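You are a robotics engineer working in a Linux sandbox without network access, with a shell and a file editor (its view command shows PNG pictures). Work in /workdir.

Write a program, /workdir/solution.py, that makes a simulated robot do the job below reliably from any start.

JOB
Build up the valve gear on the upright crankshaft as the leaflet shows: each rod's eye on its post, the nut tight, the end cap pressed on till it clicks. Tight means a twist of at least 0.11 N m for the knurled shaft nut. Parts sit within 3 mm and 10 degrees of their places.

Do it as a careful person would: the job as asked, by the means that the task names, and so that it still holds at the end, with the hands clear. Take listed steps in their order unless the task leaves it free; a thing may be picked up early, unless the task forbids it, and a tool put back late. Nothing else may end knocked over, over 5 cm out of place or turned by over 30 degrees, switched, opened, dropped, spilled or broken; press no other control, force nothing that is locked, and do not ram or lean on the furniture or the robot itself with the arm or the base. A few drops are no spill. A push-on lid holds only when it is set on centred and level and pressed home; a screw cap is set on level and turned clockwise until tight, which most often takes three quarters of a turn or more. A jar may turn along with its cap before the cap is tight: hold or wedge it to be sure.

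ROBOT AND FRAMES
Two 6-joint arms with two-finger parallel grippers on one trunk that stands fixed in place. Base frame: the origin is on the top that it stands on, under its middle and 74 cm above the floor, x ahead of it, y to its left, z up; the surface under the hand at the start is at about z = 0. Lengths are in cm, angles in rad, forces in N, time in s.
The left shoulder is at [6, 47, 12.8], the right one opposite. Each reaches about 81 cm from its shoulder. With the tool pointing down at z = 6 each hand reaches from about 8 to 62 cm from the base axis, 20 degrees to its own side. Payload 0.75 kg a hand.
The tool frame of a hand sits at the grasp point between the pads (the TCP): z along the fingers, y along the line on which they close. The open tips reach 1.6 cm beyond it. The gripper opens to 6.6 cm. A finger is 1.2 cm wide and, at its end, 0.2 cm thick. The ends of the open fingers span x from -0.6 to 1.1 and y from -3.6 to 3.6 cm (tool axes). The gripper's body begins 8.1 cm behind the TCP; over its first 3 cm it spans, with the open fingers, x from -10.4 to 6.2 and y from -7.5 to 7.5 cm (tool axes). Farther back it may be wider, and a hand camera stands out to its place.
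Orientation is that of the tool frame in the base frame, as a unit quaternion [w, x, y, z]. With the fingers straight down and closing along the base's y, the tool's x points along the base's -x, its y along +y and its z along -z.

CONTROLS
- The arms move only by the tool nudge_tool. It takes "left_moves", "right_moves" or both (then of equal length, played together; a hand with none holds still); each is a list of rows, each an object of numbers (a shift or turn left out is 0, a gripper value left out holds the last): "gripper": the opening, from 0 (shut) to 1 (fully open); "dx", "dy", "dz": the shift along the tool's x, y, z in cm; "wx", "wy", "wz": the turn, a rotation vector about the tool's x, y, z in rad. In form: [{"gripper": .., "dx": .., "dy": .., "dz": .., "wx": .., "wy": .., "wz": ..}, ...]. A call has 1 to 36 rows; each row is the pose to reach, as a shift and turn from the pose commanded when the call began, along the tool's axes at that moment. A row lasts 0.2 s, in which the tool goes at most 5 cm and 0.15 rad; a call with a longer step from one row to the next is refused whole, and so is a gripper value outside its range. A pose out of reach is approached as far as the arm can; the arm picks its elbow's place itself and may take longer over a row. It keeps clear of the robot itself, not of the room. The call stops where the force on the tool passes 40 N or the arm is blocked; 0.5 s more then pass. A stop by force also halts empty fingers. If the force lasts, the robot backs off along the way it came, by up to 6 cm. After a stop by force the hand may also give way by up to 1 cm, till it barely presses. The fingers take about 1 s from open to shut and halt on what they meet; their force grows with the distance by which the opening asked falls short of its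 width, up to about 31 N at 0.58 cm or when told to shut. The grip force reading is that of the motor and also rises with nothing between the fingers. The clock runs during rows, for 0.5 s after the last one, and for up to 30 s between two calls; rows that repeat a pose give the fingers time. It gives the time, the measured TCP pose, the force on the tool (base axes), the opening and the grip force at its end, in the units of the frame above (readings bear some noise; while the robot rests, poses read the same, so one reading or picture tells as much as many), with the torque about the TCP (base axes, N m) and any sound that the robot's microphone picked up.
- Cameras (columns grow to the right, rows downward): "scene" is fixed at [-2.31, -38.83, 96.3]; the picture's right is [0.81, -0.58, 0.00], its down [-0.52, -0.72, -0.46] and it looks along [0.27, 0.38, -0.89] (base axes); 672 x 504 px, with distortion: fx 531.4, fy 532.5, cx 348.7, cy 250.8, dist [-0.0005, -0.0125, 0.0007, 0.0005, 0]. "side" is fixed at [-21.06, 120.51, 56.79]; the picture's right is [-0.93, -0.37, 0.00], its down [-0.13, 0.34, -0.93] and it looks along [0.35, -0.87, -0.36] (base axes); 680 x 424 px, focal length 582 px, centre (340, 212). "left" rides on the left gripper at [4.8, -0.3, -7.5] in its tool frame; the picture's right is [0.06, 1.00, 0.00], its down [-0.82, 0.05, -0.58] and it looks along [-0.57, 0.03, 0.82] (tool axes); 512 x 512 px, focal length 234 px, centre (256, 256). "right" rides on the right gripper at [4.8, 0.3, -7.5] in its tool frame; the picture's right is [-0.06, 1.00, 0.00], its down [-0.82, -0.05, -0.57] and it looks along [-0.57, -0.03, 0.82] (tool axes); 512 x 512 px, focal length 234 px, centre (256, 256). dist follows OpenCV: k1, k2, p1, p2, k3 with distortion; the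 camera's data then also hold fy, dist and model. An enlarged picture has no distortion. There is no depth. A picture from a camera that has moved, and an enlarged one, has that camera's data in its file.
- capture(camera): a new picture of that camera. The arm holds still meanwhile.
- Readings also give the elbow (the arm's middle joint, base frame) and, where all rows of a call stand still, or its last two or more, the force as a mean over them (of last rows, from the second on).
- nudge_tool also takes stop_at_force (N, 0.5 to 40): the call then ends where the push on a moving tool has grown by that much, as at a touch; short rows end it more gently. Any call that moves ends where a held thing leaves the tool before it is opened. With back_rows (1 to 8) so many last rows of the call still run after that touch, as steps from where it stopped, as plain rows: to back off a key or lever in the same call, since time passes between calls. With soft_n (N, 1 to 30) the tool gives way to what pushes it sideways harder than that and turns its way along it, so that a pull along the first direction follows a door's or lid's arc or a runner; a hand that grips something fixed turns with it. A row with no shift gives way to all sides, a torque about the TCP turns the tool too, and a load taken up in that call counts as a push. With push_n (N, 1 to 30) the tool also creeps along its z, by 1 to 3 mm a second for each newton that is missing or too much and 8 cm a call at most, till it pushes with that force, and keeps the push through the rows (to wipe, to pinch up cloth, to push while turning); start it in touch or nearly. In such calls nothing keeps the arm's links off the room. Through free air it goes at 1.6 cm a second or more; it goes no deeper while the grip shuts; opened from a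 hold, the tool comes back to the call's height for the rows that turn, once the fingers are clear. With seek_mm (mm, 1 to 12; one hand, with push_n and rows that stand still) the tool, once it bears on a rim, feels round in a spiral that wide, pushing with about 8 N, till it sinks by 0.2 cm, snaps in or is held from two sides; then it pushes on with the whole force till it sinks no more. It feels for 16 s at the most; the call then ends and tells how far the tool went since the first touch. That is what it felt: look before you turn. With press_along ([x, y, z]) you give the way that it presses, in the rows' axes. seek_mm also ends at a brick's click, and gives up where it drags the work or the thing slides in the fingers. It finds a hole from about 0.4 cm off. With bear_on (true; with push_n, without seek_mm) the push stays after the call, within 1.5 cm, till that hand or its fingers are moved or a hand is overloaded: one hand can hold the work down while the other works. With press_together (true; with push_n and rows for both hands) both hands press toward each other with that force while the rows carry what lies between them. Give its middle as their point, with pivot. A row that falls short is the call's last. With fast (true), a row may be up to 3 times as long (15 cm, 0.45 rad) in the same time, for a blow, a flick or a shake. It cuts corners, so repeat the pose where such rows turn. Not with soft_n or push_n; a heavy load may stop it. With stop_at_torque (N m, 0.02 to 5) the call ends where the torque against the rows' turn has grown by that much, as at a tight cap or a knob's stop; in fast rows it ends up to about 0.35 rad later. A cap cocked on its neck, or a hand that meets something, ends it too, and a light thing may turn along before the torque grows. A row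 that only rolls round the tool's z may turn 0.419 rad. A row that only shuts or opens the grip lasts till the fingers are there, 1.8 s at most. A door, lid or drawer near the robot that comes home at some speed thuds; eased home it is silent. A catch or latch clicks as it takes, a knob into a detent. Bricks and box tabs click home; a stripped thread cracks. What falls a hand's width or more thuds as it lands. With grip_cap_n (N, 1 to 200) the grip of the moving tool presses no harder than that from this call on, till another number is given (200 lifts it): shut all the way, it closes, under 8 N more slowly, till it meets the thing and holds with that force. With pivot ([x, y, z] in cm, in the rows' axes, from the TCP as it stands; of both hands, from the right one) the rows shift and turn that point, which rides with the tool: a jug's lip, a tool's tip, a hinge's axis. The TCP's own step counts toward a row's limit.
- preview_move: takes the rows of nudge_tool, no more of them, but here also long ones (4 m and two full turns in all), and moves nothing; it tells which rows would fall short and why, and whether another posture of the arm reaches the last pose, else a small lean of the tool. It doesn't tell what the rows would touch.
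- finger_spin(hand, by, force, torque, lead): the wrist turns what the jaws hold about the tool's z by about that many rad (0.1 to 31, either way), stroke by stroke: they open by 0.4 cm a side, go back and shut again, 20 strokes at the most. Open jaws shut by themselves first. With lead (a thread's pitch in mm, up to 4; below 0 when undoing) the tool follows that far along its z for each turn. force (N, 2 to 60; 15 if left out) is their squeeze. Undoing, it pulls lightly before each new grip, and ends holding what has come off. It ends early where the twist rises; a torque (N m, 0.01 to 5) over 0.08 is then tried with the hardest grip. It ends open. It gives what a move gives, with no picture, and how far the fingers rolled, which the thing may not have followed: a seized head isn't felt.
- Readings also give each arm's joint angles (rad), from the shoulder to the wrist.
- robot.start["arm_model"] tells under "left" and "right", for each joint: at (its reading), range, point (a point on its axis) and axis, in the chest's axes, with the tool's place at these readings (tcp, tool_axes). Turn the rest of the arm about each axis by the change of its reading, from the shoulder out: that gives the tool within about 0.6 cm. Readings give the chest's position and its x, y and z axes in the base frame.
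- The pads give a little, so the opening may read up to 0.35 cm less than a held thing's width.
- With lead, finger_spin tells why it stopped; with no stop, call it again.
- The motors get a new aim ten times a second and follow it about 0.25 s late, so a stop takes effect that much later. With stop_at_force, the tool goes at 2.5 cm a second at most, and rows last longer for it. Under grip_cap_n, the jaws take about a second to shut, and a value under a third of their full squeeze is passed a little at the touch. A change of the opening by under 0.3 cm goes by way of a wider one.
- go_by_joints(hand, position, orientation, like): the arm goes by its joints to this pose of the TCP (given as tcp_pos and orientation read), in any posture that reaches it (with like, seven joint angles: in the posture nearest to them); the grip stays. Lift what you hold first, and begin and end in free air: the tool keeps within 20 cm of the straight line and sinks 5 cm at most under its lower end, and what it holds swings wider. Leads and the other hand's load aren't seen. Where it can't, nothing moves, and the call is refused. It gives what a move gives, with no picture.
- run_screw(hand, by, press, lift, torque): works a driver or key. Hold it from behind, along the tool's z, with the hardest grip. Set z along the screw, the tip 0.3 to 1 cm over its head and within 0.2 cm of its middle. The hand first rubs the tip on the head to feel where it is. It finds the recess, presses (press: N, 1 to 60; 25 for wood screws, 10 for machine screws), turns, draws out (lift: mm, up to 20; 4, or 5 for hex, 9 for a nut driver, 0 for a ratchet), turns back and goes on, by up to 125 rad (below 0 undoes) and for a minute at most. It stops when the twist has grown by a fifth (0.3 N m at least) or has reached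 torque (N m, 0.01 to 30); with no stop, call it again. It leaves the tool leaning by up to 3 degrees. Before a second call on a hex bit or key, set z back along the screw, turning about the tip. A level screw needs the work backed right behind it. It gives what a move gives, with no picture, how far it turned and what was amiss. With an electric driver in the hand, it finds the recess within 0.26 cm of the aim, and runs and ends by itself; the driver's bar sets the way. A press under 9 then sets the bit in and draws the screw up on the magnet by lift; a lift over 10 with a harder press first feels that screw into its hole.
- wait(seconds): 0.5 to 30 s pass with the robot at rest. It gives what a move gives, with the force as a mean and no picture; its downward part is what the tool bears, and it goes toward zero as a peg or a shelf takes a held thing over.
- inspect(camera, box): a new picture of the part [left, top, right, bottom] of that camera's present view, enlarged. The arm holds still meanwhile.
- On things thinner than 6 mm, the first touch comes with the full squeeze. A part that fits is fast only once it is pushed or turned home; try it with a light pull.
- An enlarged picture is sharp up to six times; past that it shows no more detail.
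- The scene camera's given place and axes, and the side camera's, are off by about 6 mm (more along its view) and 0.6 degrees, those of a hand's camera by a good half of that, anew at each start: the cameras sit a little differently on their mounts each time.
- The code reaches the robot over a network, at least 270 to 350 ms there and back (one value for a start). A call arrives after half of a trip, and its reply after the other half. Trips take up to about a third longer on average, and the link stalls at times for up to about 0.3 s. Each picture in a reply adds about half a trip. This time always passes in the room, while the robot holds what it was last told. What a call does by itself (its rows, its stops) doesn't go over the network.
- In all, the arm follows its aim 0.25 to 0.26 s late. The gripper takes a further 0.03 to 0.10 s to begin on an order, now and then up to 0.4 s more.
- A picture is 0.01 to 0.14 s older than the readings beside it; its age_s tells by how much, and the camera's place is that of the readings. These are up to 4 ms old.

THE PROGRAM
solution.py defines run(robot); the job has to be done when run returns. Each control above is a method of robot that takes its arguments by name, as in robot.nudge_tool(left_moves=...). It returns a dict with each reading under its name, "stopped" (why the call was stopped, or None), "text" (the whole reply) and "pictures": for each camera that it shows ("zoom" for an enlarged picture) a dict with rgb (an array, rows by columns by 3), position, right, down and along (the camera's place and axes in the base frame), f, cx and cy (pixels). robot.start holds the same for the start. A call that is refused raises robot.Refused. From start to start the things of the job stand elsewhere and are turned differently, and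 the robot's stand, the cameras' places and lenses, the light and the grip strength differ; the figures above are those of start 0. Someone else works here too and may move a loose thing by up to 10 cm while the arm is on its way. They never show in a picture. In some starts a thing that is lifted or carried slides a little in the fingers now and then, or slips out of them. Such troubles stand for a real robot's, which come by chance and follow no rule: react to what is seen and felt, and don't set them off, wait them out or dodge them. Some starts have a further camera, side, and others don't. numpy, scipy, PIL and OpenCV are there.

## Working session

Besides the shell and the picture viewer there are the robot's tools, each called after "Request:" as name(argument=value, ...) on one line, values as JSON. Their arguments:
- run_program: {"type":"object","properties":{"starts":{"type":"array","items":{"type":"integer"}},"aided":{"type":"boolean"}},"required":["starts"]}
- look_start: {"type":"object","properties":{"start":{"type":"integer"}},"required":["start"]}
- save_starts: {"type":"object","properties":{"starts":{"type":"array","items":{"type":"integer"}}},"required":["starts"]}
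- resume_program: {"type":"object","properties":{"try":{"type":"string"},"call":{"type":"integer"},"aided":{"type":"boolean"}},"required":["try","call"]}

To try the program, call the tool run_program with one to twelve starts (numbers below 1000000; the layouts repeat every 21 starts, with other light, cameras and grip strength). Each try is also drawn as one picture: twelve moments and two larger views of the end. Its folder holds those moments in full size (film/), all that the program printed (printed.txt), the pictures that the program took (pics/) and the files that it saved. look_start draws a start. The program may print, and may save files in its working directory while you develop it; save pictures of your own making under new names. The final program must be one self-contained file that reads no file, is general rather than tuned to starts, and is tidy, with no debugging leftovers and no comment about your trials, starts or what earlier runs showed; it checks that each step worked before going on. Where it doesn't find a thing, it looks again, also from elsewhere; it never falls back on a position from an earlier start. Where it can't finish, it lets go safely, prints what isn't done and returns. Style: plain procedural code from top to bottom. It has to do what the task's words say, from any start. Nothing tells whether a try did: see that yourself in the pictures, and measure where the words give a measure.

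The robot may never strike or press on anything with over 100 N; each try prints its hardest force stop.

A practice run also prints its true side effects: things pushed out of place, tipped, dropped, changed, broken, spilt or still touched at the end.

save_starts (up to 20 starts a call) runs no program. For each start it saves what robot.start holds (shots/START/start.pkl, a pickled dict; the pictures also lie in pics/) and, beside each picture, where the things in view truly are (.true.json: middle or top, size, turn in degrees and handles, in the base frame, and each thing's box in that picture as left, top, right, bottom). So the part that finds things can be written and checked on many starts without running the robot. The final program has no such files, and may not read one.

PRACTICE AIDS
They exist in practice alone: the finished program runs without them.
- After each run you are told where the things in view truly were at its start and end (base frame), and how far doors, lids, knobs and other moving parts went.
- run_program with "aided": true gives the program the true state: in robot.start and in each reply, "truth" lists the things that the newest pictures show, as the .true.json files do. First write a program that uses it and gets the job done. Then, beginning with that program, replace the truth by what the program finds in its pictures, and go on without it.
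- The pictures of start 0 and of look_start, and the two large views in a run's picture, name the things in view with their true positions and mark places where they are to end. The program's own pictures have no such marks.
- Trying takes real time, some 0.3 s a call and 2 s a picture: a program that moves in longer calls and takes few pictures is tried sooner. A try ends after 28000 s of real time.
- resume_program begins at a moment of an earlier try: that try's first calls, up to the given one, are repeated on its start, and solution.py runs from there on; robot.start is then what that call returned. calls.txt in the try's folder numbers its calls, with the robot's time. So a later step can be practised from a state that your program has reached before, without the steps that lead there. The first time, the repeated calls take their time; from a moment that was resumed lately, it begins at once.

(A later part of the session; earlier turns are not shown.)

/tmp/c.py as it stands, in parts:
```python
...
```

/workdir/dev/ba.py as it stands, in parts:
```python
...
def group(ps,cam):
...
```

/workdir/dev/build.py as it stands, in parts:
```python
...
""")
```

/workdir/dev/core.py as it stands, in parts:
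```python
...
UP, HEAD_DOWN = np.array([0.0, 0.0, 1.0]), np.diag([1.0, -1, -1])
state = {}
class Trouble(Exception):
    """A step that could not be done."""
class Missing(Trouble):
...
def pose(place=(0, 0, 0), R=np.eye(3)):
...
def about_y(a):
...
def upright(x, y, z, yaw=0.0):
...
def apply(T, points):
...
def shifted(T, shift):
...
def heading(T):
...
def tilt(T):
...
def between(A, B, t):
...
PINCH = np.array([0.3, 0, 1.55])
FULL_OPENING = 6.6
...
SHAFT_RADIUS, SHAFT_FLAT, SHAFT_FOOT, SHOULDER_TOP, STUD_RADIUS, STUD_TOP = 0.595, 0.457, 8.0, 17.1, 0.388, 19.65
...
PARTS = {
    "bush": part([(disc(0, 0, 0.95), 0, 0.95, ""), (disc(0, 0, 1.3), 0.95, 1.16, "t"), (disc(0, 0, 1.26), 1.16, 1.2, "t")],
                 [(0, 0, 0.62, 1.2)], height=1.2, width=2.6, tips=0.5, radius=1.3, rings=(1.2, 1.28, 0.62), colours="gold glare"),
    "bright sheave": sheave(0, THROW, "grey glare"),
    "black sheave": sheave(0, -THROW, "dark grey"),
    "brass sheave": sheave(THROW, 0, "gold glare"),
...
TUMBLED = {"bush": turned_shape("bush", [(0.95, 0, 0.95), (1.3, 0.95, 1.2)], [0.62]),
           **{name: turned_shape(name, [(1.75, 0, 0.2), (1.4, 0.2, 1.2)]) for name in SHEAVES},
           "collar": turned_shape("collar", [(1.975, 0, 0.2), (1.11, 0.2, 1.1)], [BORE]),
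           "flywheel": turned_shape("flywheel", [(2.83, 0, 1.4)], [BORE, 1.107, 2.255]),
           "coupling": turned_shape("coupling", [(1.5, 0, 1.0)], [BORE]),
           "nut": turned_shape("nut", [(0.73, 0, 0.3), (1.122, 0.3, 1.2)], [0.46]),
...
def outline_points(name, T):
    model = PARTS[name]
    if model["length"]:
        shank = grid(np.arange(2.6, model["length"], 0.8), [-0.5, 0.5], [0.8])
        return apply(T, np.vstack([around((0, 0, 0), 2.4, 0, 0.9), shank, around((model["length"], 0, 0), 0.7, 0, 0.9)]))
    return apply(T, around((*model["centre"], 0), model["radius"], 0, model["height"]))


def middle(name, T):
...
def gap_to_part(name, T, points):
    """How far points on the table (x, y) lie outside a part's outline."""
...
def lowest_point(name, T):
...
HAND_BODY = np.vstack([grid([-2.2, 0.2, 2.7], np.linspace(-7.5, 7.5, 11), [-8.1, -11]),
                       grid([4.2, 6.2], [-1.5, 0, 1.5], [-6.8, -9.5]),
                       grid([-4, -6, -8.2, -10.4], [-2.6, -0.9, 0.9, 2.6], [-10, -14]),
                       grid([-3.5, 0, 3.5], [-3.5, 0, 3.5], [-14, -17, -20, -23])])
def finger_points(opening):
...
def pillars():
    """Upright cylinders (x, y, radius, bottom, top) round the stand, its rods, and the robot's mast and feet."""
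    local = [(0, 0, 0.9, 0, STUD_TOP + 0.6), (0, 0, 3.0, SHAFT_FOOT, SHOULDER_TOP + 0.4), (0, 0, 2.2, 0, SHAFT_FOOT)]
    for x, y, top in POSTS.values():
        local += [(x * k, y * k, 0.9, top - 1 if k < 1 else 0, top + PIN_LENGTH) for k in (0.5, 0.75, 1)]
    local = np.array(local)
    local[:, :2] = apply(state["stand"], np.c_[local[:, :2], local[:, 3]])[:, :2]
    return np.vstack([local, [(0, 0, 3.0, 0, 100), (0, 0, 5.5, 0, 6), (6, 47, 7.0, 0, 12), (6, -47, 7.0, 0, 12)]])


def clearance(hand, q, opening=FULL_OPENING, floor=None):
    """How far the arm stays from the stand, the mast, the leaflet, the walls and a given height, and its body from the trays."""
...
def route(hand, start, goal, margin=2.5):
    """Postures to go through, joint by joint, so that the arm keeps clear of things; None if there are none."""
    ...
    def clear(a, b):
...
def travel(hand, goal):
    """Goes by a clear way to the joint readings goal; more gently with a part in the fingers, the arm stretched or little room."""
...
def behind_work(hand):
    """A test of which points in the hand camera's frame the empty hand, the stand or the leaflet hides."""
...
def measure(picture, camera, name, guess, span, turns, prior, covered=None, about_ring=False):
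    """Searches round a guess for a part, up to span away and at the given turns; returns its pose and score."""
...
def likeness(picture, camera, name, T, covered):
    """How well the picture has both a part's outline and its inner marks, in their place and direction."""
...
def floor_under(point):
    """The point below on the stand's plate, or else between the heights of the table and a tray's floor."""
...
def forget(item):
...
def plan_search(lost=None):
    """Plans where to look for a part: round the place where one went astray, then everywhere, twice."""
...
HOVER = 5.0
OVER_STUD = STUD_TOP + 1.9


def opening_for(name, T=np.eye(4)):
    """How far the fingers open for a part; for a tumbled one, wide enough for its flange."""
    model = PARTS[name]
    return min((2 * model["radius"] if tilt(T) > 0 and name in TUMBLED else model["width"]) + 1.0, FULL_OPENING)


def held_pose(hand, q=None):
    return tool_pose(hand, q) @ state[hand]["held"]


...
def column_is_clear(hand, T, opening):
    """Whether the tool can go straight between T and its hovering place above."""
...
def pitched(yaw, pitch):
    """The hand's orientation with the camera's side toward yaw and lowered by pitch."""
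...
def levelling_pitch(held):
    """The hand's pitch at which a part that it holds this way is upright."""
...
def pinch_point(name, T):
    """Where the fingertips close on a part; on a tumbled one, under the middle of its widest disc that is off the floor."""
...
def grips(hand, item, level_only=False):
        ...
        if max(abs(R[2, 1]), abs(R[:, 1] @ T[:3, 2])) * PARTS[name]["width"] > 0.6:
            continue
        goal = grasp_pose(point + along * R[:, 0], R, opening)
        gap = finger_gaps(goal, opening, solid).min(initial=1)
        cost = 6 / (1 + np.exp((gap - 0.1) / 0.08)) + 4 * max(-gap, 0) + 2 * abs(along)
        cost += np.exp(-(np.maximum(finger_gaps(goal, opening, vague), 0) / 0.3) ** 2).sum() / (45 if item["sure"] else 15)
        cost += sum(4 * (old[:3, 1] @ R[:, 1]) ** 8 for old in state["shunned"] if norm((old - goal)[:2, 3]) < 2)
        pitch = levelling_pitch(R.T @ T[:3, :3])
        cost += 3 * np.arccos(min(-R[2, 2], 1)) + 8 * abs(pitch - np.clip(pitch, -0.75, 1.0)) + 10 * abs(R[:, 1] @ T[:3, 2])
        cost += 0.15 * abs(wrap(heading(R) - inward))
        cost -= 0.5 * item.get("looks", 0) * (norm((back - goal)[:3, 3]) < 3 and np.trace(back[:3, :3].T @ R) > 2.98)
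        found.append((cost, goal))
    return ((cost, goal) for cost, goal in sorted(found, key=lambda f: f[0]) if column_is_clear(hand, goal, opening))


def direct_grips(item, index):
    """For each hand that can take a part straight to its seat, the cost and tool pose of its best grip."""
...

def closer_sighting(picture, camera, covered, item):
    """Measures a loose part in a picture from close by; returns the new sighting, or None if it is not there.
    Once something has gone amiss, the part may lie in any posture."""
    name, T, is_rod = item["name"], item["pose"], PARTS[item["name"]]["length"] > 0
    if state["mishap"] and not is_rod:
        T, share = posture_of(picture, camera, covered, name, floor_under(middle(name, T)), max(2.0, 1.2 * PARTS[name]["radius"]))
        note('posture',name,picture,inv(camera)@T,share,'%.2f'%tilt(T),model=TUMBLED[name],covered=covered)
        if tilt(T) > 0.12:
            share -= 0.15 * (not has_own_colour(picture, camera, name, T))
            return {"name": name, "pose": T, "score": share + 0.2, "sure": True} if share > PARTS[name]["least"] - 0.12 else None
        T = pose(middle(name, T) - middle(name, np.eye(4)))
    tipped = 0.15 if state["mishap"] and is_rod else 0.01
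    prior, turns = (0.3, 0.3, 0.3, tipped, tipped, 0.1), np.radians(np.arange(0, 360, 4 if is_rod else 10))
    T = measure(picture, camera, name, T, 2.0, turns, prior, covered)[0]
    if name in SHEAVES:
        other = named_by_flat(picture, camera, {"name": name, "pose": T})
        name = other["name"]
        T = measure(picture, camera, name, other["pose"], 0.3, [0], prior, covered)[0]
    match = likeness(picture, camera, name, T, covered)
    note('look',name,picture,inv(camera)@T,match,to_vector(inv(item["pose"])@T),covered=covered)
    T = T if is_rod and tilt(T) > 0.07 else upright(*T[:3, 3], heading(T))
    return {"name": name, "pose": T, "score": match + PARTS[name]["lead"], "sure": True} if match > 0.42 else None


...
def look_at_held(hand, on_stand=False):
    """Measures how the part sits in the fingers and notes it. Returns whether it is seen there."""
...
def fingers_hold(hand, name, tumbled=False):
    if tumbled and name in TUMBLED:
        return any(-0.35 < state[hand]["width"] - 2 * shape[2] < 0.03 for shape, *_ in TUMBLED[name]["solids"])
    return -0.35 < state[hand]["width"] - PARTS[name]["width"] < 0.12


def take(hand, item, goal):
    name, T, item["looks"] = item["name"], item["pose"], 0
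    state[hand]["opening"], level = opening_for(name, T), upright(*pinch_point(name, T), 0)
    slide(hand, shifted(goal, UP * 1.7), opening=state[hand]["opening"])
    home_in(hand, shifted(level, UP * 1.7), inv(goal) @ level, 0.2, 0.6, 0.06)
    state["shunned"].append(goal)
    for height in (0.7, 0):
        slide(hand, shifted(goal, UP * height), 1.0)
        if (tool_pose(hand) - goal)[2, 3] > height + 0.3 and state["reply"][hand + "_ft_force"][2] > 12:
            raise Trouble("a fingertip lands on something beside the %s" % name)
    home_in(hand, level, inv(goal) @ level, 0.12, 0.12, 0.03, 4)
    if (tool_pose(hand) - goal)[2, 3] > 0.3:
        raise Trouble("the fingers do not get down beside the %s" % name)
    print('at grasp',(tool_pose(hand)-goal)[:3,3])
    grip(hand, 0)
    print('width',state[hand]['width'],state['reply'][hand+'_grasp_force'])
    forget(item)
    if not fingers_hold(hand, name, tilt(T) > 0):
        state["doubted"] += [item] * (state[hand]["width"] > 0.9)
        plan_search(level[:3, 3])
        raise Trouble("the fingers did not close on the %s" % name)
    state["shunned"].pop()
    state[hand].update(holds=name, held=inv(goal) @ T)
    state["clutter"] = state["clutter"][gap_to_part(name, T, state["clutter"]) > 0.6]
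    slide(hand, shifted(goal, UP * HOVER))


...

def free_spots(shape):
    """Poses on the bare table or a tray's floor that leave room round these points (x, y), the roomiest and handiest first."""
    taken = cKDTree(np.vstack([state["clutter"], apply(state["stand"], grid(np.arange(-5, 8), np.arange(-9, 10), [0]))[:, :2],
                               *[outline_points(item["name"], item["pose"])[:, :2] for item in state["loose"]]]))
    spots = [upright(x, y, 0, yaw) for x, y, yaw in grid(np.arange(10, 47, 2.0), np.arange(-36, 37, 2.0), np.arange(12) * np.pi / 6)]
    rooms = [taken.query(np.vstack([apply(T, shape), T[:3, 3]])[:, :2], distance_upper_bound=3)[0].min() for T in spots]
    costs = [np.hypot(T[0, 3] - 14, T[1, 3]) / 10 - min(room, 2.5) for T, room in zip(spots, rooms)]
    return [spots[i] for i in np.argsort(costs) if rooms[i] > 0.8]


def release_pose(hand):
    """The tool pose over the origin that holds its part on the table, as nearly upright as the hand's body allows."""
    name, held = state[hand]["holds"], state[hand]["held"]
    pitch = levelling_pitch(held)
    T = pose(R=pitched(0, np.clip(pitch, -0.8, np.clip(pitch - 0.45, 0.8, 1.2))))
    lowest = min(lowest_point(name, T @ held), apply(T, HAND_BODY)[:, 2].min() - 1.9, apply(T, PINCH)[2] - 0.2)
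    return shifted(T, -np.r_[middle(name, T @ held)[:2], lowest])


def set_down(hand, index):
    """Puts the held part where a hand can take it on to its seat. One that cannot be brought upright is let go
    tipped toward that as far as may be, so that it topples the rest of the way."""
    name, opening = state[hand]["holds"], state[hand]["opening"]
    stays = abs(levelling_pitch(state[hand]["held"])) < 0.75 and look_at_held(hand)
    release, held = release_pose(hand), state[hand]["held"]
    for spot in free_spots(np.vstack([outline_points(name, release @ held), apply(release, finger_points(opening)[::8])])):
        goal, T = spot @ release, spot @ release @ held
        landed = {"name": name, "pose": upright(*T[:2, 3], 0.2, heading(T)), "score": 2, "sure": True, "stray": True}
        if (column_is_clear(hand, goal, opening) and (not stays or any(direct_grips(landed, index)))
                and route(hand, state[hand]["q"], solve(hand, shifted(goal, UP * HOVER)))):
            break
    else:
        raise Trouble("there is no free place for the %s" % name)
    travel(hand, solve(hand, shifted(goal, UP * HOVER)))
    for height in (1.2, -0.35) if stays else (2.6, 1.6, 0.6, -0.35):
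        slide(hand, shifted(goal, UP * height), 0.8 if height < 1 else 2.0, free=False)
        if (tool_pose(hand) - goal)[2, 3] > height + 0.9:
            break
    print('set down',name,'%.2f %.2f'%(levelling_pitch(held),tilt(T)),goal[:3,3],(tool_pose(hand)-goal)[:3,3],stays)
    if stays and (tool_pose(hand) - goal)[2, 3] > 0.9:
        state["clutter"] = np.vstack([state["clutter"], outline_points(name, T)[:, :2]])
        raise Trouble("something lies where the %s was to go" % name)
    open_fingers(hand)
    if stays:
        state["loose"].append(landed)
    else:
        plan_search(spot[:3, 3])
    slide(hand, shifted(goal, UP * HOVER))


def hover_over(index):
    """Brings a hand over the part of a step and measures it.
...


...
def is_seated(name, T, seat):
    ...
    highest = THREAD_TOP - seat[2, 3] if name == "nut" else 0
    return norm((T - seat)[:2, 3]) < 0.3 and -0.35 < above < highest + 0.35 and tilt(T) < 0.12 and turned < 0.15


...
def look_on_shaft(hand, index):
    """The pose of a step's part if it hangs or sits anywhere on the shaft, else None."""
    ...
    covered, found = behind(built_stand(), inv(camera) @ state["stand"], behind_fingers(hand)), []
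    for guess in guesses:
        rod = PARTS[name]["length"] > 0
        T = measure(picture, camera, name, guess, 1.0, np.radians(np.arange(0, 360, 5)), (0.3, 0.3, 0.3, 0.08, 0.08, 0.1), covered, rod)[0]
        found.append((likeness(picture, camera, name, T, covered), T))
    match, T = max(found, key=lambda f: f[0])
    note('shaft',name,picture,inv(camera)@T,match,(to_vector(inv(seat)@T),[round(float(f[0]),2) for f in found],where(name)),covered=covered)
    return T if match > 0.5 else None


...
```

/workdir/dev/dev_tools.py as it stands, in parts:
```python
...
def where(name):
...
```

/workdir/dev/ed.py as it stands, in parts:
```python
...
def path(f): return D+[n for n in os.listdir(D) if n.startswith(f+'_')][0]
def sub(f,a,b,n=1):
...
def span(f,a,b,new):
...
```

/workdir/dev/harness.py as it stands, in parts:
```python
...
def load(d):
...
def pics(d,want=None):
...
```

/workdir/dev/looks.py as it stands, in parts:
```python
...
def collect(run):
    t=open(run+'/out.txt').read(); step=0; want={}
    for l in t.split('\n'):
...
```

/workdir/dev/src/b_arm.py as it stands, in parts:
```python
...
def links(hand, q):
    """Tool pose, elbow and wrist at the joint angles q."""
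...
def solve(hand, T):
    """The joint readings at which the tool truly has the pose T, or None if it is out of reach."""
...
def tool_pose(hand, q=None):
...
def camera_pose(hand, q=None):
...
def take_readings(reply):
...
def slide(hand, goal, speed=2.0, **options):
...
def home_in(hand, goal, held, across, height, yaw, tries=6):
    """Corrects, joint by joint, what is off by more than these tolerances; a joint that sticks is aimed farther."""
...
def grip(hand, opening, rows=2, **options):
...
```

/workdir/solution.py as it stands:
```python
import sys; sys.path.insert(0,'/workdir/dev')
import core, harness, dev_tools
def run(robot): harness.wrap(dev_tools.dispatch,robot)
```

```bash
cd /workdir; python3 - <<'E'
import cv2,numpy as np,glob
fs=glob.glob('runs/022_start214/notes/0464_*')+glob.glob('runs/022_start214/notes/0541_*')+glob.glob('runs/022_start215/notes/0290_*')
ims=[cv2.resize(cv2.imread(f),(500,500)) for f in fs]
cv2.imwrite('/tmp/a.png',np.hstack(ims))
E
python3 /tmp/c.py 022_start214 464 470; python3 /tmp/c.py 022_start214 522 526;  python3 /tmp/c.py 022_start215 291 295
```

```text
464 inspect {'camera': 'right', 'box': [168.50590093029558, 17.472301533450306, 363.87755376856427, 212.84395437171895]}
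465 capture {'camera': 'scene'}
466 nudge_tool {'right_moves': 5} t 895.9 [30.41, -10.55, 5.03] [ 0.77  0.3   0.    1.89  0.67  0.85 -1.44] F [1.1, 0.6, 2.5] w 5.0 None  
467 nudge_tool {'right_moves': 3} t 897.4 [30.26, -10.55, 5.04] [ 0.77  0.3   0.    1.89  0.67  0.85 -1.44] F [2.2, 2.4, -0.7] w 5.0 None  
468 nudge_tool {'right_moves': 4} t 899.0 [30.39, -10.55, 4.14] [ 0.77  0.31  0.    1.91  0.69  0.82 -1.47] F [1.6, 0.2, 7.7] w 4.96 None  
469 nudge_tool {'right_moves': 4} t 900.7 [30.51, -10.46, 4.13] [ 0.77  0.31  0.    1.91  0.7   0.81 -1.49] F [-2.2, -3.9, 17.0] w 4.92 None  
470 nudge_tool {'right_moves': 7} t 902.9 [30.25, -10.61, 8.0] [ 0.77  0.24  0.    1.86  0.64  0.92 -1.4 ] F [-0.1, 1.1, -4.7] w 5.0 None  
522 capture {'camera': 'scene'}
523 nudge_tool {'right_moves': 5} t 990.2 [30.23, -11.31, 4.06] [ 0.87  0.2   0.    2.06  0.46  0.51 -0.62] F [1.4, -0.2, 3.8] w 5.0 None  
524 nudge_tool {'right_moves': 3} t 991.6 [30.26, -11.26, 3.62] [ 0.87  0.21  0.    2.06  0.49  0.5  -0.66] F [-2.9, -6.5, 14.6] w 5.02 None  
525 nudge_tool {'right_moves': 4} t 993.4 [30.27, -11.26, 3.63] [ 0.87  0.21  0.    2.07  0.5   0.49 -0.67] F [-3.2, -4.3, 5.5] w 5.02 stopped in row 4 (right hand): the force on the tool passed its limit at 46 N (the readings are from after the stop); the commanded pose is now the measured one  
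526 go_by_joints {'hand': 'right', 'position': [30.5835086086515, -10.94941745698719, 4.198801795124336]} t 994.6 [30.27, -11.23, 3.65] [ 0.87  0.21  0.    2.06  0.5   0.49 -0.68] F [-1.1, -2.5, 3.5] w 5.0 None  
291 capture {'camera': 'scene'}
292 nudge_tool {'left_moves': 5} t 558.8 [28.74, 23.68, 4.21] [ 0.82  0.07  0.    2.15 -0.04  0.88 -0.17] F [-0.2, -1.1, 3.7] w 2.08 None  
293 nudge_tool {'left_moves': 4} t 560.5 [28.64, 23.74, 3.19] [ 0.82  0.09  0.    2.17 -0.04  0.85 -0.17] F [-0.2, 0.5, 2.9] w 2.08 None  
294 nudge_tool {'left_moves': 4} t 562.1 [28.7, 23.69, 2.82] [ 0.82  0.1   0.    2.18 -0.04  0.83 -0.17] F [-1.3, 3.3, 17.6] w 2.11 None  
295 nudge_tool {'left_moves': 6} t 564.1 [28.82, 23.62, 6.96] [ 0.82  0.01  0.    2.12 -0.04  0.97 -0.16] F [0.8, -0.8, -4.5] w 2.08 None  
```

View /tmp/a.png

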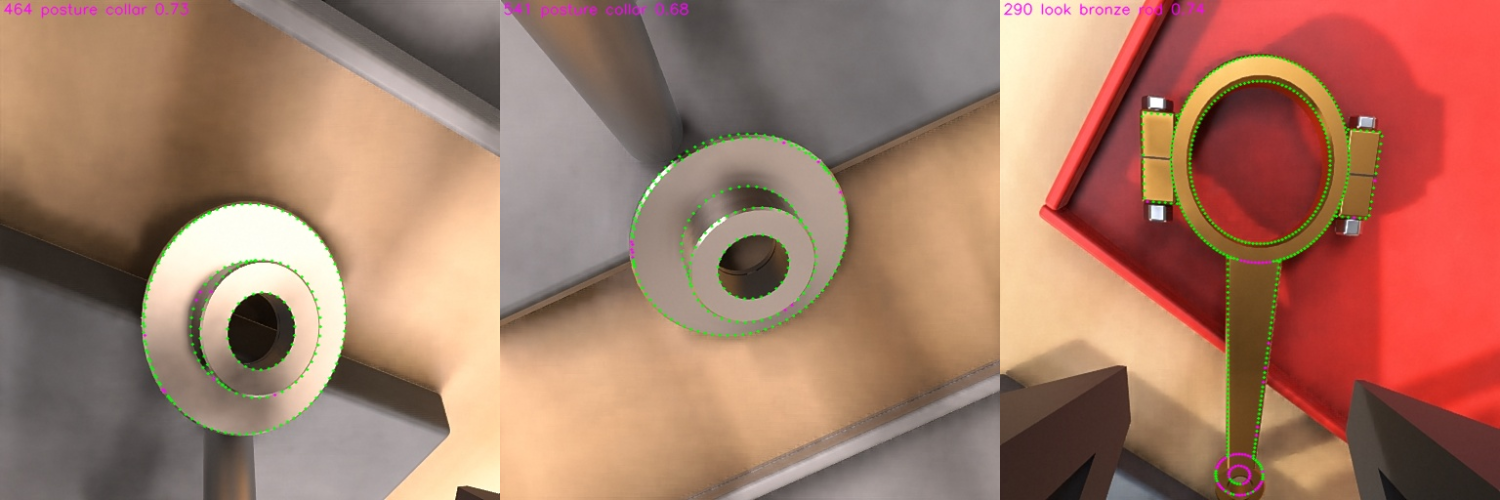

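```bash
cd /workdir; cat dev/ed.py; python3 dev/build.py; cat > /tmp/m.py <<'E'
import sys; sys.path.insert(0,'/workdir/dev')
from dv import *
import harness, core, dev_tools
for run,n,h in (('022_start216',639,'left'),('022_start216',137,'left'),('022_start216',413,'left'),('022_start213',304,'left'),('022_start216',651,'left')):
    d,_=pickle.load(open('/workdir/runs/'+run+'/state_step0.pkl','rb')); state.clear(); state.update(d)
    r=harness.load('/workdir/runs/'+run)[n][3]; take_readings(r)
    T=state[h]['read']; P=apply(T,np.vstack([HAND_BODY,finger_points(4.5)])); dd=np.hypot(P[:,0],P[:,1]); i=np.argsort(dd)[:3]
    print(run,n,T[:3,3],T[:3,2],T[:3,0],P[i].round(1).tolist(),P[:len(HAND_BODY),2].min(),links(h,state[h]['q'])[2],clearance(h,state[h]['q']))
E
python3 /tmp/m.py
```

```text
import os
D='/workdir/dev/src/'
def path(f): return D+[n for n in os.listdir(D) if n.startswith(f+'_')][0]
def sub(f,a,b,n=1):
    f=path(f); s=open(f).read(); assert s.count(a)==n,(f,a,s.count(a)); open(f,'w').write(s.replace(a,b))
def span(f,a,b,new):
    f=path(f); s=open(f).read(); i=s.index(a); j=s.index(b,i) if b else len(s); open(f,'w').write(s[:i]+new+s[j:])
022_start216 639 [9.   1.25 5.22] [-0.453  0.453 -0.768] [-0.491  0.593  0.639] [[6.0, 0.8, 4.7], [6.0, 0.3, 5.4], [6.1, -0.4, 6.2]] 6.139582168132919 [18.037 -7.797 20.559] 0.06777688542352589
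022_start216 137 [7.59 5.23 5.38] [-0.583  0.28  -0.763] [-0.659  0.386  0.646] [[5.4, 2.7, 6.4], [5.1, 3.3, 5.5], [5.8, 1.9, 7.5]] 6.187066620097615 [19.232 -0.367 20.609] 0.12433066385257874
022_start216 413 [6.6  6.89 4.5 ] [ 0.34  -0.546 -0.766] [ 0.363 -0.675  0.642] [[2.2, 5.4, 7.5], [1.2, 5.8, 8.8], [3.2, 5.0, 6.3]] 5.396621009316181 [-0.181 17.797 19.792] 0.04946761104140229
022_start213 304 [9.05 0.38 5.48] [-0.364  0.507 -0.781] [-0.457  0.634  0.624] [[6.0, -0.3, 5.5], [6.0, 0.3, 4.8], [6.0, -1.0, 6.3]] 6.803482075785933 [16.322 -9.738 21.086] -0.0919067636072528
022_start216 651 [8.9  1.43 2.19] [-0.464  0.46  -0.757] [-0.494  0.575  0.652] [[5.9, 1.0, 1.7], [6.0, 0.4, 2.3], [6.1, -0.3, 3.2]] 2.8836282885205278 [18.156 -7.754 17.315] -0.012488915341695161
```

```bash
cd /workdir; python3 - <<'E'
import sys; sys.path.insert(0,'dev')
from ed import *
sub('e','(0, 0, 5.5, 0, 6)','(0, 0, 6.2, 0, 9)')
span('h','def opening_for','def held_pose','''def is_tumbled(name, T):
    """Whether a round part is tipped too far to be gripped where it is when upright."""
    return name in TUMBLED and tilt(T) > 0.8


def opening_for(name, T=np.eye(4)):
    """How far the fingers open for a part; for a tumbled one, wide enough for its flange."""
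    return min((2 * PARTS[name]["radius"] if is_tumbled(name, T) else PARTS[name]["width"]) + 1.0, FULL_OPENING)


''')
sub('h','''    model = PARTS[name]
    if tilt(T) == 0 or name not in TUMBLED:
        return apply(T, (*model["centre"], model["tips"]))
''','''    if not is_tumbled(name, T):
        return apply(T, (*PARTS[name]["centre"], PARTS[name]["tips"]))
''')
sub('h','np.clip(pitch, -0.75, 1.0)','np.clip(pitch, *PITCH_RANGE)')
sub('h','OVER_STUD = STUD_TOP + 1.9\n','OVER_STUD = STUD_TOP + 1.9\nPITCH_RANGE = (-0.74, 0.8)\n')
sub('h','''    if tumbled and name in TUMBLED:
''','''    if tumbled:
''')
span('h','def take(','def free_spots','''def reach_down(hand, goal, level):
    """Lowers the open fingers to a grasp, keeping the point level in its place; returns whether they get all the way."""
    slide(hand, shifted(goal, UP * 1.7), opening=state[hand]["opening"])
    home_in(hand, shifted(level, UP * 1.7), inv(goal) @ level, 0.2, 0.6, 0.06)
    for height in (0.7, 0):
        slide(hand, shifted(goal, UP * height), 1.0)
        if (tool_pose(hand) - goal)[2, 3] > height + 0.3 and state["reply"][hand + "_ft_force"][2] > 12:
            return False
    home_in(hand, level, inv(goal) @ level, 0.12, 0.12, 0.03, 4)
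    return (tool_pose(hand) - goal)[2, 3] < 0.3


def take(hand, item, goal):
    """Grips a loose part and lifts it; returns whether the grip is as planned. Where the fingertips land on something
    a second time, the part may be lying on that, and they close just above it."""
    name, T, item["looks"] = item["name"], item["pose"], 0
    again = any(norm((old - goal)[:2, 3]) < 2 for old in state["shunned"])
    state[hand]["opening"] = opening_for(name, T)
    state["shunned"].append(goal)
    down = reach_down(hand, goal, upright(*pinch_point(name, T)))
    print('at grasp',(tool_pose(hand)-goal)[:3,3],down)
    if not (down or again):
        raise Trouble("a fingertip lands on something beside the %s" % name)
    if not down:
        slide(hand, shifted(tool_pose(hand), UP * 0.1), 0.5, free=False)
    grip(hand, 0)
    print('width',state[hand]['width'],state['reply'][hand+'_grasp_force'])
    forget(item)
    if not fingers_hold(hand, name, is_tumbled(name, T)):
        state["doubted"] += [item] * (down and state[hand]["width"] > 0.9)
        plan_search(middle(name, T))
        raise Trouble("the fingers did not close on the %s" % name)
    state["shunned"].pop()
    state[hand].update(holds=name, held=inv(goal if down else between(goal, tool_pose(hand), 0.5)) @ T)
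    state["clutter"] = state["clutter"][gap_to_part(name, T, state["clutter"]) > 0.6]
    slide(hand, shifted(goal, UP * HOVER))
    return down


def open_fingers(hand):
    state[hand]["holds"] = None
    grip(hand, max(state[hand]["opening"], state[hand]["width"] + 0.6), grip_cap_n=200)


''')
span('h','def release_pose','def hover_over','''def release_pose(hand):
    """The tool pose over the origin that holds its part on the table, as nearly upright as the hand's body allows."""
    name, held = state[hand]["holds"], state[hand]["held"]
    T = pose(R=pitched(0, np.clip(levelling_pitch(held), *PITCH_RANGE)))
    return shifted(T, -np.r_[middle(name, T @ held)[:2], min(lowest_point(name, T @ held), apply(T, PINCH)[2] - 0.2)])


def toppling_shifts(release, held):
    """Shifts that draw a part standing on its edge back and down, so that it turns upright between the fingertips."""
    way, sink = np.sign(levelling_pitch(held)), max(apply(release, PINCH)[2] - 0.4, 0.35)
    return [(way * back, 0, -max(0.35, share * sink)) for back, share in ((0.8, 0), (1.6, 0.55), (2.4, 1))]


def set_down(hand, index):
    """Puts the held part where a hand can take it on to its seat.
    One that the hand cannot turn upright is stood on its edge and, lightly held, toppled the rest of the way."""
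    name, opening = state[hand]["holds"], state[hand]["opening"]
    stays = abs(levelling_pitch(state[hand]["held"])) < 0.75 and look_at_held(hand)
    release, held = release_pose(hand), state[hand]["held"]
    drawn = [shifted(release, shift) for shift in toppling_shifts(release, held) if tilt(release @ held) > 0.5]
    shape = [p for T in (release, *drawn[-1:]) for p in (*outline_points(name, T @ held), *apply(T, finger_points(opening)[::8]))]
    for spot in free_spots(shape):
        goal, T = spot @ release, spot @ release @ held
        landed = {"name": name, "pose": upright(*T[:2, 3], 0.2, heading(T)), "score": 2, "sure": True, "stray": True}
        if (all(column_is_clear(hand, spot @ end, opening) for end in (release, *drawn[-1:]))
                and (not stays or any(direct_grips(landed, index)))
                and route(hand, state[hand]["q"], solve(hand, shifted(goal, UP * HOVER)))):
            break
    else:
        raise Trouble("there is no free place for the %s" % name)
    travel(hand, solve(hand, shifted(goal, UP * HOVER)))
    slide(hand, shifted(goal, UP * 1.2), free=False)
    slide(hand, shifted(goal, -UP * 0.35), 0.8, free=False)
    print('set down',name,'%.2f %.2f'%(levelling_pitch(held),tilt(T)),goal[:3,3],(tool_pose(hand)-goal)[:3,3],stays)
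    if (tool_pose(hand) - goal)[2, 3] > 0.9:
        state["clutter"] = np.vstack([state["clutter"], outline_points(name, T)[:, :2]])
        raise Trouble("something lies where the %s was to go" % name)
    state[hand]["holds"] = None
    if stays:
        state["loose"].append(landed)
    else:
        plan_search(spot[:3, 3])
    for end in drawn:
        slide(hand, spot @ end, 0.6, free=False, grip_cap_n=4)
        print('drawn',(tool_pose(hand)-spot@end)[:3,3],state['reply'][hand+'_ft_force'],state[hand]['width'],state['reply'][hand+'_grasp_force'],where(name))
    open_fingers(hand)
    slide(hand, shifted(spot @ (release, *drawn)[-1], UP * HOVER))


''')
sub('h','''        take(hand, item, goal)
        if direct:
''','''        if take(hand, item, goal) and direct:
''')
sub('h','''    tipped = 0.15 if state["mishap"] and is_rod else 0.01
    prior, turns = (0.3, 0.3, 0.3, tipped, tipped, 0.1), np.radians(np.arange(0, 360, 4 if is_rod else 10))
    T = measure(picture, camera, name, T, 2.0, turns, prior, covered)[0]
''','''    prior, turns = (0.3, 0.3, 0.3, 0.01, 0.01, 0.1), np.radians(np.arange(0, 360, 4 if is_rod else 10))
    T = measure(picture, camera, name, T, 2.0, turns, prior, covered)[0]
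    if state["mishap"] and is_rod:
        T = rod_slope(picture, camera, covered, name, T)
''')
sub('h','def closer_sighting(','''def rod_slope(picture, camera, covered, name, T):
    """The pose of a rod near T that may lie with one end, or both, on something."""
    slopes = ((0, 0), (0, -0.17), (0, -0.33), (1.2, 0), (1.2, 0.17), (2.0, 0.28))
    guesses = [upright(*T[:2, 3], floor_under(T[:3, 3])[2] + rise, heading(T)) @ pose(R=about_y(slope)) for rise, slope in slopes]
    fits = [measure(picture, camera, name, guess, 2.0, np.radians([-4, 0, 4]), (0.3, 0.3, 0.3, 0.1, 0.1, 0.1), covered)[0]
            for guess in guesses]
    return max(fits, key=lambda T: likeness(picture, camera, name, T, covered))


def closer_sighting(''')
sub('k','''        T = measure(picture, camera, name, guess, 1.0, np.radians(np.arange(0, 360, 5)), (0.3, 0.3, 0.3, 0.08, 0.08, 0.1), covered, rod)[0]
        found.append((likeness(picture, camera, name, T, covered), T))
    match, T = max(found, key=lambda f: f[0])
''','''        found.append(measure(picture, camera, name, guess, 1.0, turns, (0.3, 0.3, 0.3, 0.08, 0.08, 0.1), covered, is_rod))
    T, match = max(found, key=lambda f: f[1])
''')
sub('k','''    for guess in guesses:
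        rod = PARTS[name]["length"] > 0
''','''    turns, is_rod = np.radians(np.arange(0, 360, 5)), PARTS[name]["length"] > 0
    for guess in guesses:
''')
sub('k','round(float(f[0]),2) for f in found','round(float(f[1]),2) for f in found')
sub('j','and tilt(T) < 0.12 and turned < 0.15','and tilt(T) < (0.06 if PARTS[name]["length"] else 0.12) and turned < 0.15')
E
python3 dev/build.py dev; cat > /tmp/s.py <<'E'
import sys; sys.path.insert(0,'/workdir/dev')
from dv import *
import harness, core, dev_tools, glob, re
core.where=lambda n:''
def note(kind,name,picture,T,score,extra='',model=None,covered=None): print('   ',kind,name,'%.2f'%score,extra[:2] if kind=='shaft' else extra)
core.note=note
for f in sorted(glob.glob('/workdir/runs/02*/notes/*_shaft.jpg')):
    run=f.split('/notes')[0]; n=int(f.split('/')[-1][:4])
    done=[int(m.group(2)) for l in open(run+'/out.txt') if (m:=re.match(r'\[(\d+)\] DONE (\d+)',l)) and int(m.group(1))<n]; idx=len(done)
    d,_=pickle.load(open(run+'/state_step%d.pkl'%idx,'rb')); state.clear(); state.update(d)
    p=[q for q in harness.pics(run,[n,n-1]) if q['zoom']][-1]; take_readings(p['read']); h=p['cam']; state[h]['holds']=None
    core.photograph=lambda *a:p
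    print(run[14:],n,idx,[l[-70:].strip() for l in open(run+'/out.txt') if ' shaft ' in l and abs(int(l[1:l.index(']')])-n)<2])
    for k in (idx,idx+1,idx+2):
        if k<13:
            state['built']=k; look_on_shaft(h,k)
E
python3 /tmp/s.py
```

```text
021_start22 763 12 ['0.01 ,  0.031]), [0.78, 0.79, 0.78], [([29.0, 4.5, 19.7], 124.0, 0)])']
    shaft cap 0.80 (array([ 0.093, -0.05 ,  0.193,  0.013,  0.01 ,  0.002]), [0.8, 0.8, 0.8])
022_start301 83 0 ['02, -0.   ]), [0.56, 0.57, 0.0, 0.22], [([29.0, 9.5, 8.6], 59.0, 0)])']
    shaft bush 0.77 (array([ 0.005,  0.007,  0.126, -0.02 , -0.034,  0.   ]), [0.77, 0.77, 0.32, 0.27])
    shaft bright sheave 0.44 (array([-0.145,  0.168,  0.108, -0.009,  0.009,  1.849]), [0.44, 0.41, 0.23, 0.24])
    shaft bronze rod 0.28 (array([ 0.123,  0.653, -0.05 , -0.036,  0.077, -3.133]), [0.28, 0.27, 0.2, 0.21])
022_start301 111 1 ['1.638]), [0.24, 0.35, 0.21, 0.2], [([33.7, 14.5, 2.0], 10.0, 180)])']
    shaft bright sheave 0.47 (array([-0.075,  0.367,  0.304,  0.143,  0.076,  1.742]), [0.47, 0.38, 0.28, 0.27])
    shaft bronze rod 0.34 (array([ 0.5  ,  0.481, -0.151, -0.084,  0.085, -3.122]), [0.34, 0.33, 0.21, 0.29])
    shaft black sheave 0.43 (array([-0.653,  0.587,  0.629, -0.072,  0.039,  0.89 ]), [0.4, 0.43, 0.24, 0.33])
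022_start301 318 3 ['0.228]), [0.25, 0.25, 0.42, 0.35], [([28.9, 9.0, 17.3], -90.0, 12)])']
    shaft black sheave 0.74 (array([-0.117, -0.012,  6.264,  0.129, -0.082,  0.228]), [0.6, 0.54, 0.74, 0.32])
    shaft bronze rod 0.72 (array([-0.585,  0.171, -0.468,  0.157,  0.129, -3.122]), [0.72, 0.34, 0.39, 0.23])
    shaft collar 0.41 (array([ 1.033, -0.216,  0.223,  0.075, -0.017, -0.001]), [0.41, 0.36, 0.34, 0.41])
022_start302 107 1 ['1.119]), [0.27, 0.32, 0.07, 0.07], [([31.4, 14.6, 2.0], 13.0, 180)])']
    shaft bright sheave 0.54 (array([-0.004,  0.272, -0.132,  0.062,  0.096, -0.291]), [0.54, 0.47, 0.4, 0.31])
    shaft bronze rod 0.44 (array([ 0.764, -0.49 , -0.349, -0.092, -0.015, -3.03 ]), [0.44, 0.4, 0.32, 0.32])
    shaft black sheave 0.48 (array([ 0.41 ,  0.651,  0.105,  0.056,  0.036, -1.227]), [0.48, 0.47, 0.37, 0.37])
022_start303 83 0 ['1 ,  0.003]), [0.49, 0.5, 0.1, 0.0], [([29.0, 9.5, 8.6], -177.0, 0)])']
    shaft bush 0.75 (array([-0.026, -0.041,  0.004, -0.012, -0.026,  0.001]), [0.75, 0.74, 0.26, 0.29])
    shaft bright sheave 0.45 (array([-0.181,  0.191,  0.171,  0.082,  0.067,  1.779]), [0.45, 0.41, 0.26, 0.27])
    shaft bronze rod 0.27 (array([ 0.308,  0.802,  0.857, -0.066,  0.247, -3.124]), [0.27, 0.27, 0.22, 0.26])
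022_start304 105 0 ['6, -0.008]), [0.54, 0.56, 0.0, 0.0], [([29.0, -10.5, 8.6], 89.0, 0)])']
    shaft bush 0.79 (array([ 0.069, -0.004, -0.04 , -0.002, -0.033, -0.001]), [0.79, 0.79, 0.29, 0.24])
    shaft bright sheave 0.55 (array([-0.126, -0.24 ,  0.041,  0.024,  0.08 ,  2.206]), [0.55, 0.49, 0.27, 0.3])
    shaft bronze rod 0.34 (array([-0.84 ,  0.474,  0.827, -0.015, -0.035, -0.009]), [0.34, 0.34, 0.28, 0.31])
022_start304 178 1 ['.135]), [0.21, 0.22, 0.54, 0.26], [([28.9, -10.0, 17.4], -82.0, 12)])']
    shaft bright sheave 0.82 (array([ 0.011,  0.039,  7.631, -0.216,  0.01 ,  0.135]), [0.41, 0.42, 0.82, 0.28])
    shaft bronze rod 0.30 (array([-0.517,  0.669,  1.037, -0.019,  0.082, -3.076]), [0.29, 0.3, 0.29, 0.24])
    shaft black sheave 0.77 (array([ 0.127,  0.079,  6.441, -0.069, -0.283, -2.682]), [0.29, 0.34, 0.77, 0.27])
022_start304 227 2 ['.11], [([34.3, 14.9, 0.9], 57.0, 0), ([28.8, -7.1, 10.5], 89.0, 20)])']
    shaft bronze rod 0.71 (array([ 0.004,  0.18 ,  0.256, -0.031,  0.103,  0.007]), [0.7, 0.71, 0.42, 0.35])
    shaft black sheave 0.59 (array([-0.636,  1.009,  1.204, -0.031,  0.071,  0.533]), [0.58, 0.59, 0.37, 0.42])
    shaft bronze rod 0.70 (array([-0.839, -0.171, -0.971,  0.121,  0.057, -3.133]), [0.7, 0.54, 0.39, 0.33])
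022_start304 277 3 ['0.005]), [0.39, 0.38, 0.22, 0.16], [([29.0, -10.9, 11.0], -91.0, 0)])']
    shaft black sheave 0.83 (array([-0.039,  0.04 , -0.096,  0.004,  0.001,  0.001]), [0.83, 0.83, 0.32, 0.28])
    shaft bronze rod 0.60 (array([-0.312, -0.543,  0.662, -0.055,  0.396,  3.116]), [0.6, 0.56, 0.27, 0.28])
    shaft collar 0.46 (array([-0.663,  0.169,  0.826, -0.096,  0.04 , -0.   ]), [0.44, 0.46, 0.29, 0.29])
```

```bash
cd /workdir; python3 - <<'E'
import sys; sys.path.insert(0,'dev')
from ed import *
sub('k','''    turns, is_rod = np.radians(np.arange(0, 360, 5)), PARTS[name]["length"] > 0
''','''    is_rod = PARTS[name]["length"] > 0
    turns = np.radians(np.arange(-60, 61, 4) if is_rod else np.arange(0, 360, 5))
''')
sub('k','return T if match > 0.5 else None','return T if match > 0.64 else None')
E
python3 dev/build.py dev; cat > /tmp/s2.py <<'E'
import sys; sys.path.insert(0,'/workdir/dev')
from dv import *
import harness, core, dev_tools, glob, re, time
core.where=lambda n:''
core.note=lambda *a,**k:0
for run in sorted(glob.glob('/workdir/runs/022_*')+glob.glob('/workdir/runs/020_start1[1-3]')):
    L=open(run+'/out.txt').read().split('\n'); c=0
    for i,l in enumerate(L):
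        m=re.match(r'\[(\d+)\] look (\w+ rod) ([\d.]+)',l); m2=m and re.match(r'\[(\d+)\] take \w+ rod \w+ direct \w+ \[(.*?)\](.*)',L[i+1])
        if not m2: continue
        c+=1
        if c>5: break
        n=int(m.group(1)); name=m.group(2); pos=np.array(m2.group(2).split(),float)
        idx=sum('DONE' in x for x in L[:i]); d,_=pickle.load(open(run+'/state_step%d.pkl'%idx,'rb')); state.clear(); state.update(d); state['mishap']=True
        p=harness.pics(run,[n])[0]; take_readings(p['read']); h=p['cam']; state[h]['holds']=None
        cam=camera_pose(h); cov=behind_work(h)
        T=measure(p,cam,name,pose(np.r_[pos[:2],0.2]),1.5,np.radians(np.arange(0,360,4)),(0.3,0.3,0.3,.01,.01,.1),cov,True)[0]
        t0=time.time(); s=closer_sighting(p,cam,cov,dict(name=name,pose=T))
        print(run[14:],n,name,m.group(3),pos,s and ('%.2f tilt %.2f'%(s['score'],tilt(s['pose'])),s['pose'][:3,3]),'%.1fs'%(time.time()-t0),m2.group(3)[-60:])
E
python3 /tmp/s2.py
```

```text
020_start11 112 bronze rod 0.79 [15.817 25.579  0.041] ('0.78 tilt 0.00', array([15.82 , 25.573,  0.034])) 0.9s  lean 0.00
020_start11 198 bronze rod 0.86 [23.155 36.916  0.377] ('0.84 tilt 0.00', array([23.159, 36.914,  0.377])) 1.2s  lean 0.00
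020_start11 349 green rod 0.84 [35.692 18.594  0.015] ('0.84 tilt 0.00', array([35.683, 18.593,  0.002])) 1.6s  lean 0.00
020_start12 125 bronze rod 0.85 [28.601 41.704  0.304] ('0.85 tilt 0.00', array([28.602, 41.698,  0.311])) 1.1s  lean 0.00
020_start12 167 bronze rod 0.83 [34.776 38.23   0.328] ('0.85 tilt 0.00', array([34.774, 38.222,  0.323])) 1.2s  lean 0.00
020_start12 184 bronze rod 0.77 [18.603  0.397  0.162] ('0.79 tilt 0.00', array([18.596,  0.4  ,  0.17 ])) 1.2s  lean 0.00
020_start12 286 green rod 0.77 [56.763 19.014 -0.024] ('0.77 tilt 0.00', array([56.743, 19.011, -0.009])) 1.5s  lean 0.60
020_start12 306 green rod 0.66 [ 16.578 -12.331   0.158] ('0.68 tilt 0.00', array([ 16.574, -12.321,   0.171])) 1.4s  lean 0.00
020_start13 112 bronze rod 0.86 [35.082 42.085  0.276] ('0.86 tilt 0.00', array([35.084, 42.079,  0.281])) 0.8s  lean 0.00
020_start13 159 bronze rod 0.84 [19.249 37.021 -0.056] ('0.85 tilt 0.00', array([19.249, 37.015, -0.052])) 1.0s  lean 0.00
020_start13 267 green rod 0.80 [43.361  8.915 -0.084] ('0.80 tilt 0.00', array([43.36 ,  8.919, -0.08 ])) 1.2s  lean 0.00
022_start211 132 bronze rod 0.85 [29.188 23.016  0.401] ('0.85 tilt 0.00', array([29.188, 23.016,  0.402])) 1.0s [31.7, 21.6, 0.9], -25.0, 0), ([35.0, 33.7, 0.9], -90.0, 0)]
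022_start211 206 bronze rod 0.84 [35.128 36.851  0.396] ('0.84 tilt 0.00', array([35.126, 36.85 ,  0.397])) 1.1s [([29.0, 8.0, 9.9], 90.0, 0), ([35.0, 33.7, 0.9], -90.0, 0)]
022_start211 350 green rod 0.83 [42.116 36.855  0.472] ('0.83 tilt 0.00', array([42.115, 36.851,  0.477])) 1.5s tilt 0.00 lean 0.00 gap 1.00 [([42.0, 34.4, 0.9], -90.0, 0)]
022_start212 180 bronze rod 0.84 [26.491 36.703  0.367] ('0.84 tilt 0.00', array([26.519, 36.709,  0.395])) 1.0s ([43.2, 14.7, 0.5], -84.0, 0), ([29.7, 37.8, 0.9], 23.0, 0)]
022_start212 203 bronze rod 0.86 [25.917 19.691  1.326] ('0.86 tilt 0.00', array([25.917, 19.691,  1.326])) 0.9s ([43.2, 14.7, 0.5], -84.0, 0), ([28.9, 20.9, 1.8], 24.0, 2)]
022_start212 221 bronze rod 0.79 [16.531 12.236  0.039] ('0.79 tilt 0.00', array([16.53 , 12.235,  0.04 ])) 0.8s [43.2, 14.7, 0.5], -84.0, 0), ([14.1, 13.8, 0.5], 150.0, 0)]
022_start212 356 bronze rod 0.82 [42.781 17.888  0.213] ('0.82 tilt 0.00', array([42.779, 17.887,  0.212])) 1.0s ([43.2, 14.7, 0.5], -84.0, 0), ([29.0, 12.9, 9.9], 90.0, 0)]
022_start212 530 green rod 0.84 [41.622 40.191  0.49 ] ('0.84 tilt 0.00', array([41.622, 40.19 ,  0.491])) 1.4s tilt 0.00 lean 0.00 gap 1.00 [([42.1, 37.6, 1.0], -90.0, 0)]
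022_start213 164 bronze rod 0.84 [34.78  41.702  0.464] ('0.84 tilt 0.00', array([34.78 , 41.701,  0.464])) 0.7s [18.5, 27.5, 0.5], 172.0, 0), ([35.0, 38.7, 0.9], -90.0, 0)]
022_start213 185 bronze rod 0.87 [28.063 32.29   0.365] ('0.87 tilt 0.00', array([28.063, 32.289,  0.366])) 0.9s [18.5, 27.5, 0.5], 172.0, 0), ([28.0, 29.3, 0.9], -94.0, 0)]
022_start214 132 bronze rod 0.84 [27.501 31.707  0.456] ('0.84 tilt 0.00', array([27.501, 31.707,  0.456])) 0.8s [28.0, 28.7, 0.9], -90.0, 0), ([35.0, 28.7, 0.9], -90.0, 0)]
022_start214 182 bronze rod 0.83 [34.466 31.772  0.427] ('0.83 tilt 0.00', array([34.466, 31.772,  0.428])) 0.8s [([29.0, 2.9, 9.9], 90.0, 0), ([35.0, 28.7, 0.9], -90.0, 0)]
022_start214 213 bronze rod 0.84 [11.454  1.234 -0.043] ('0.84 tilt 0.00', array([11.454,  1.234, -0.043])) 0.8s  [([29.0, 2.9, 9.9], 90.0, 0), ([14.6, 0.0, 0.5], -31.0, 0)]
022_start214 239 bronze rod 0.84 [16.375  2.871 -0.048] ('0.84 tilt 0.00', array([16.374,  2.87 , -0.046])) 1.0s  [([29.0, 2.9, 9.9], 90.0, 0), ([18.9, 0.7, 0.5], -49.0, 0)]
022_start214 415 green rod 0.88 [41.446 31.846  0.539] ('0.88 tilt 0.00', array([41.445, 31.848,  0.536])) 1.2s tilt 0.00 lean 0.00 gap 1.00 [([42.0, 29.4, 0.9], -90.0, 0)]
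022_start215 113 bronze rod 0.83 [34.417 41.819  0.528] ('0.83 tilt 0.00', array([34.421, 41.814,  0.532])) 1.7s  tilt 0.00 lean 0.00 gap 1.00 
022_start215 136 bronze rod 0.75 [26.339 27.129  0.656] ('0.78 tilt 0.15', array([26.346, 27.057,  0.674])) 1.9s 27.8, 34.9, 0.9], 80.0, 0), ([28.4, 24.6, 1.5], -56.0, 171)]
022_start215 144 bronze rod 0.86 [26.904 31.836  0.479] ('0.86 tilt 0.00', array([26.904, 31.837,  0.478])) 1.5s 27.9, 34.8, 0.9], 80.0, 0), ([28.5, 24.6, 1.5], -56.0, 171)]
022_start215 290 bronze rod 0.74 [26.385 27.101  0.685] ('0.77 tilt 0.15', array([26.38 , 27.013,  0.707])) 1.9s 29.0, 12.9, 9.9], 90.0, 0), ([28.5, 24.6, 1.5], -56.0, 171)]
022_start215 298 bronze rod 0.75 [26.299 27.139  0.585] ('0.77 tilt 0.15', array([26.313, 27.067,  0.609])) 2.0s 29.0, 12.9, 9.9], 90.0, 0), ([28.5, 24.6, 1.5], -56.0, 171)]
022_start217 111 bronze rod 0.83 [30.307 39.444  0.331] ('0.84 tilt 0.00', array([30.291, 39.434,  0.327])) 0.8s  tilt 0.00 lean 0.00 gap 1.00 
022_start217 159 bronze rod 0.74 [15.169 16.749 -0.064] ('0.75 tilt 0.00', array([15.168, 16.753, -0.06 ])) 0.9s  tilt 0.00 lean 0.00 gap 1.00 
022_start217 273 green rod 0.84 [41.727 41.912  0.402] ('0.84 tilt 0.00', array([41.731, 41.891,  0.417])) 1.2s  tilt 0.00 lean 0.00 gap 1.00 
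022_start217 295 green rod 0.87 [35.122 25.74   0.759] ('0.87 tilt 0.26', array([35.122, 25.748,  0.747])) 1.3s ilt 0.26 lean 0.00 gap 1.00 [([35.2, 23.4, 1.9], -95.0, 15)]
022_start217 314 green rod 0.76 [16.461 -9.534 -0.237] ('0.77 tilt 0.00', array([16.459, -9.533, -0.233])) 1.3s tilt 0.00 lean 0.00 gap 1.00 [([14.8, -8.7, 0.5], 150.0, 0)]
022_start301 268 bronze rod 0.82 [30.208 39.398  0.325] ('0.82 tilt 0.00', array([30.208, 39.397,  0.325])) 1.0s 2.4, 15.9, 0.5], -171.0, 0), ([29.5, 36.4, 0.9], -110.0, 0)]
022_start304 201 bronze rod 0.84 [11.526  8.596 -0.062] ('0.84 tilt 0.00', array([11.527,  8.596, -0.06 ])) 0.9s [([34.3, 14.9, 0.9], 57.0, 0), ([13.0, 5.8, 0.5], -68.0, 0)]
022_start43 113 bronze rod 0.85 [29.202 22.963  0.404] ('0.85 tilt 0.00', array([29.206, 22.961,  0.408])) 1.0s  tilt 0.00 lean 0.00 gap 1.00 
022_start43 163 bronze rod 0.84 [35.159 36.802  0.332] ('0.84 tilt 0.00', array([35.161, 36.799,  0.335])) 1.1s  tilt 0.00 lean 0.00 gap 1.00 
022_start43 271 green rod 0.84 [42.191 36.823  0.396] ('0.84 tilt 0.00', array([42.193, 36.821,  0.397])) 1.5s  tilt 0.00 lean 0.00 gap 1.00 
```

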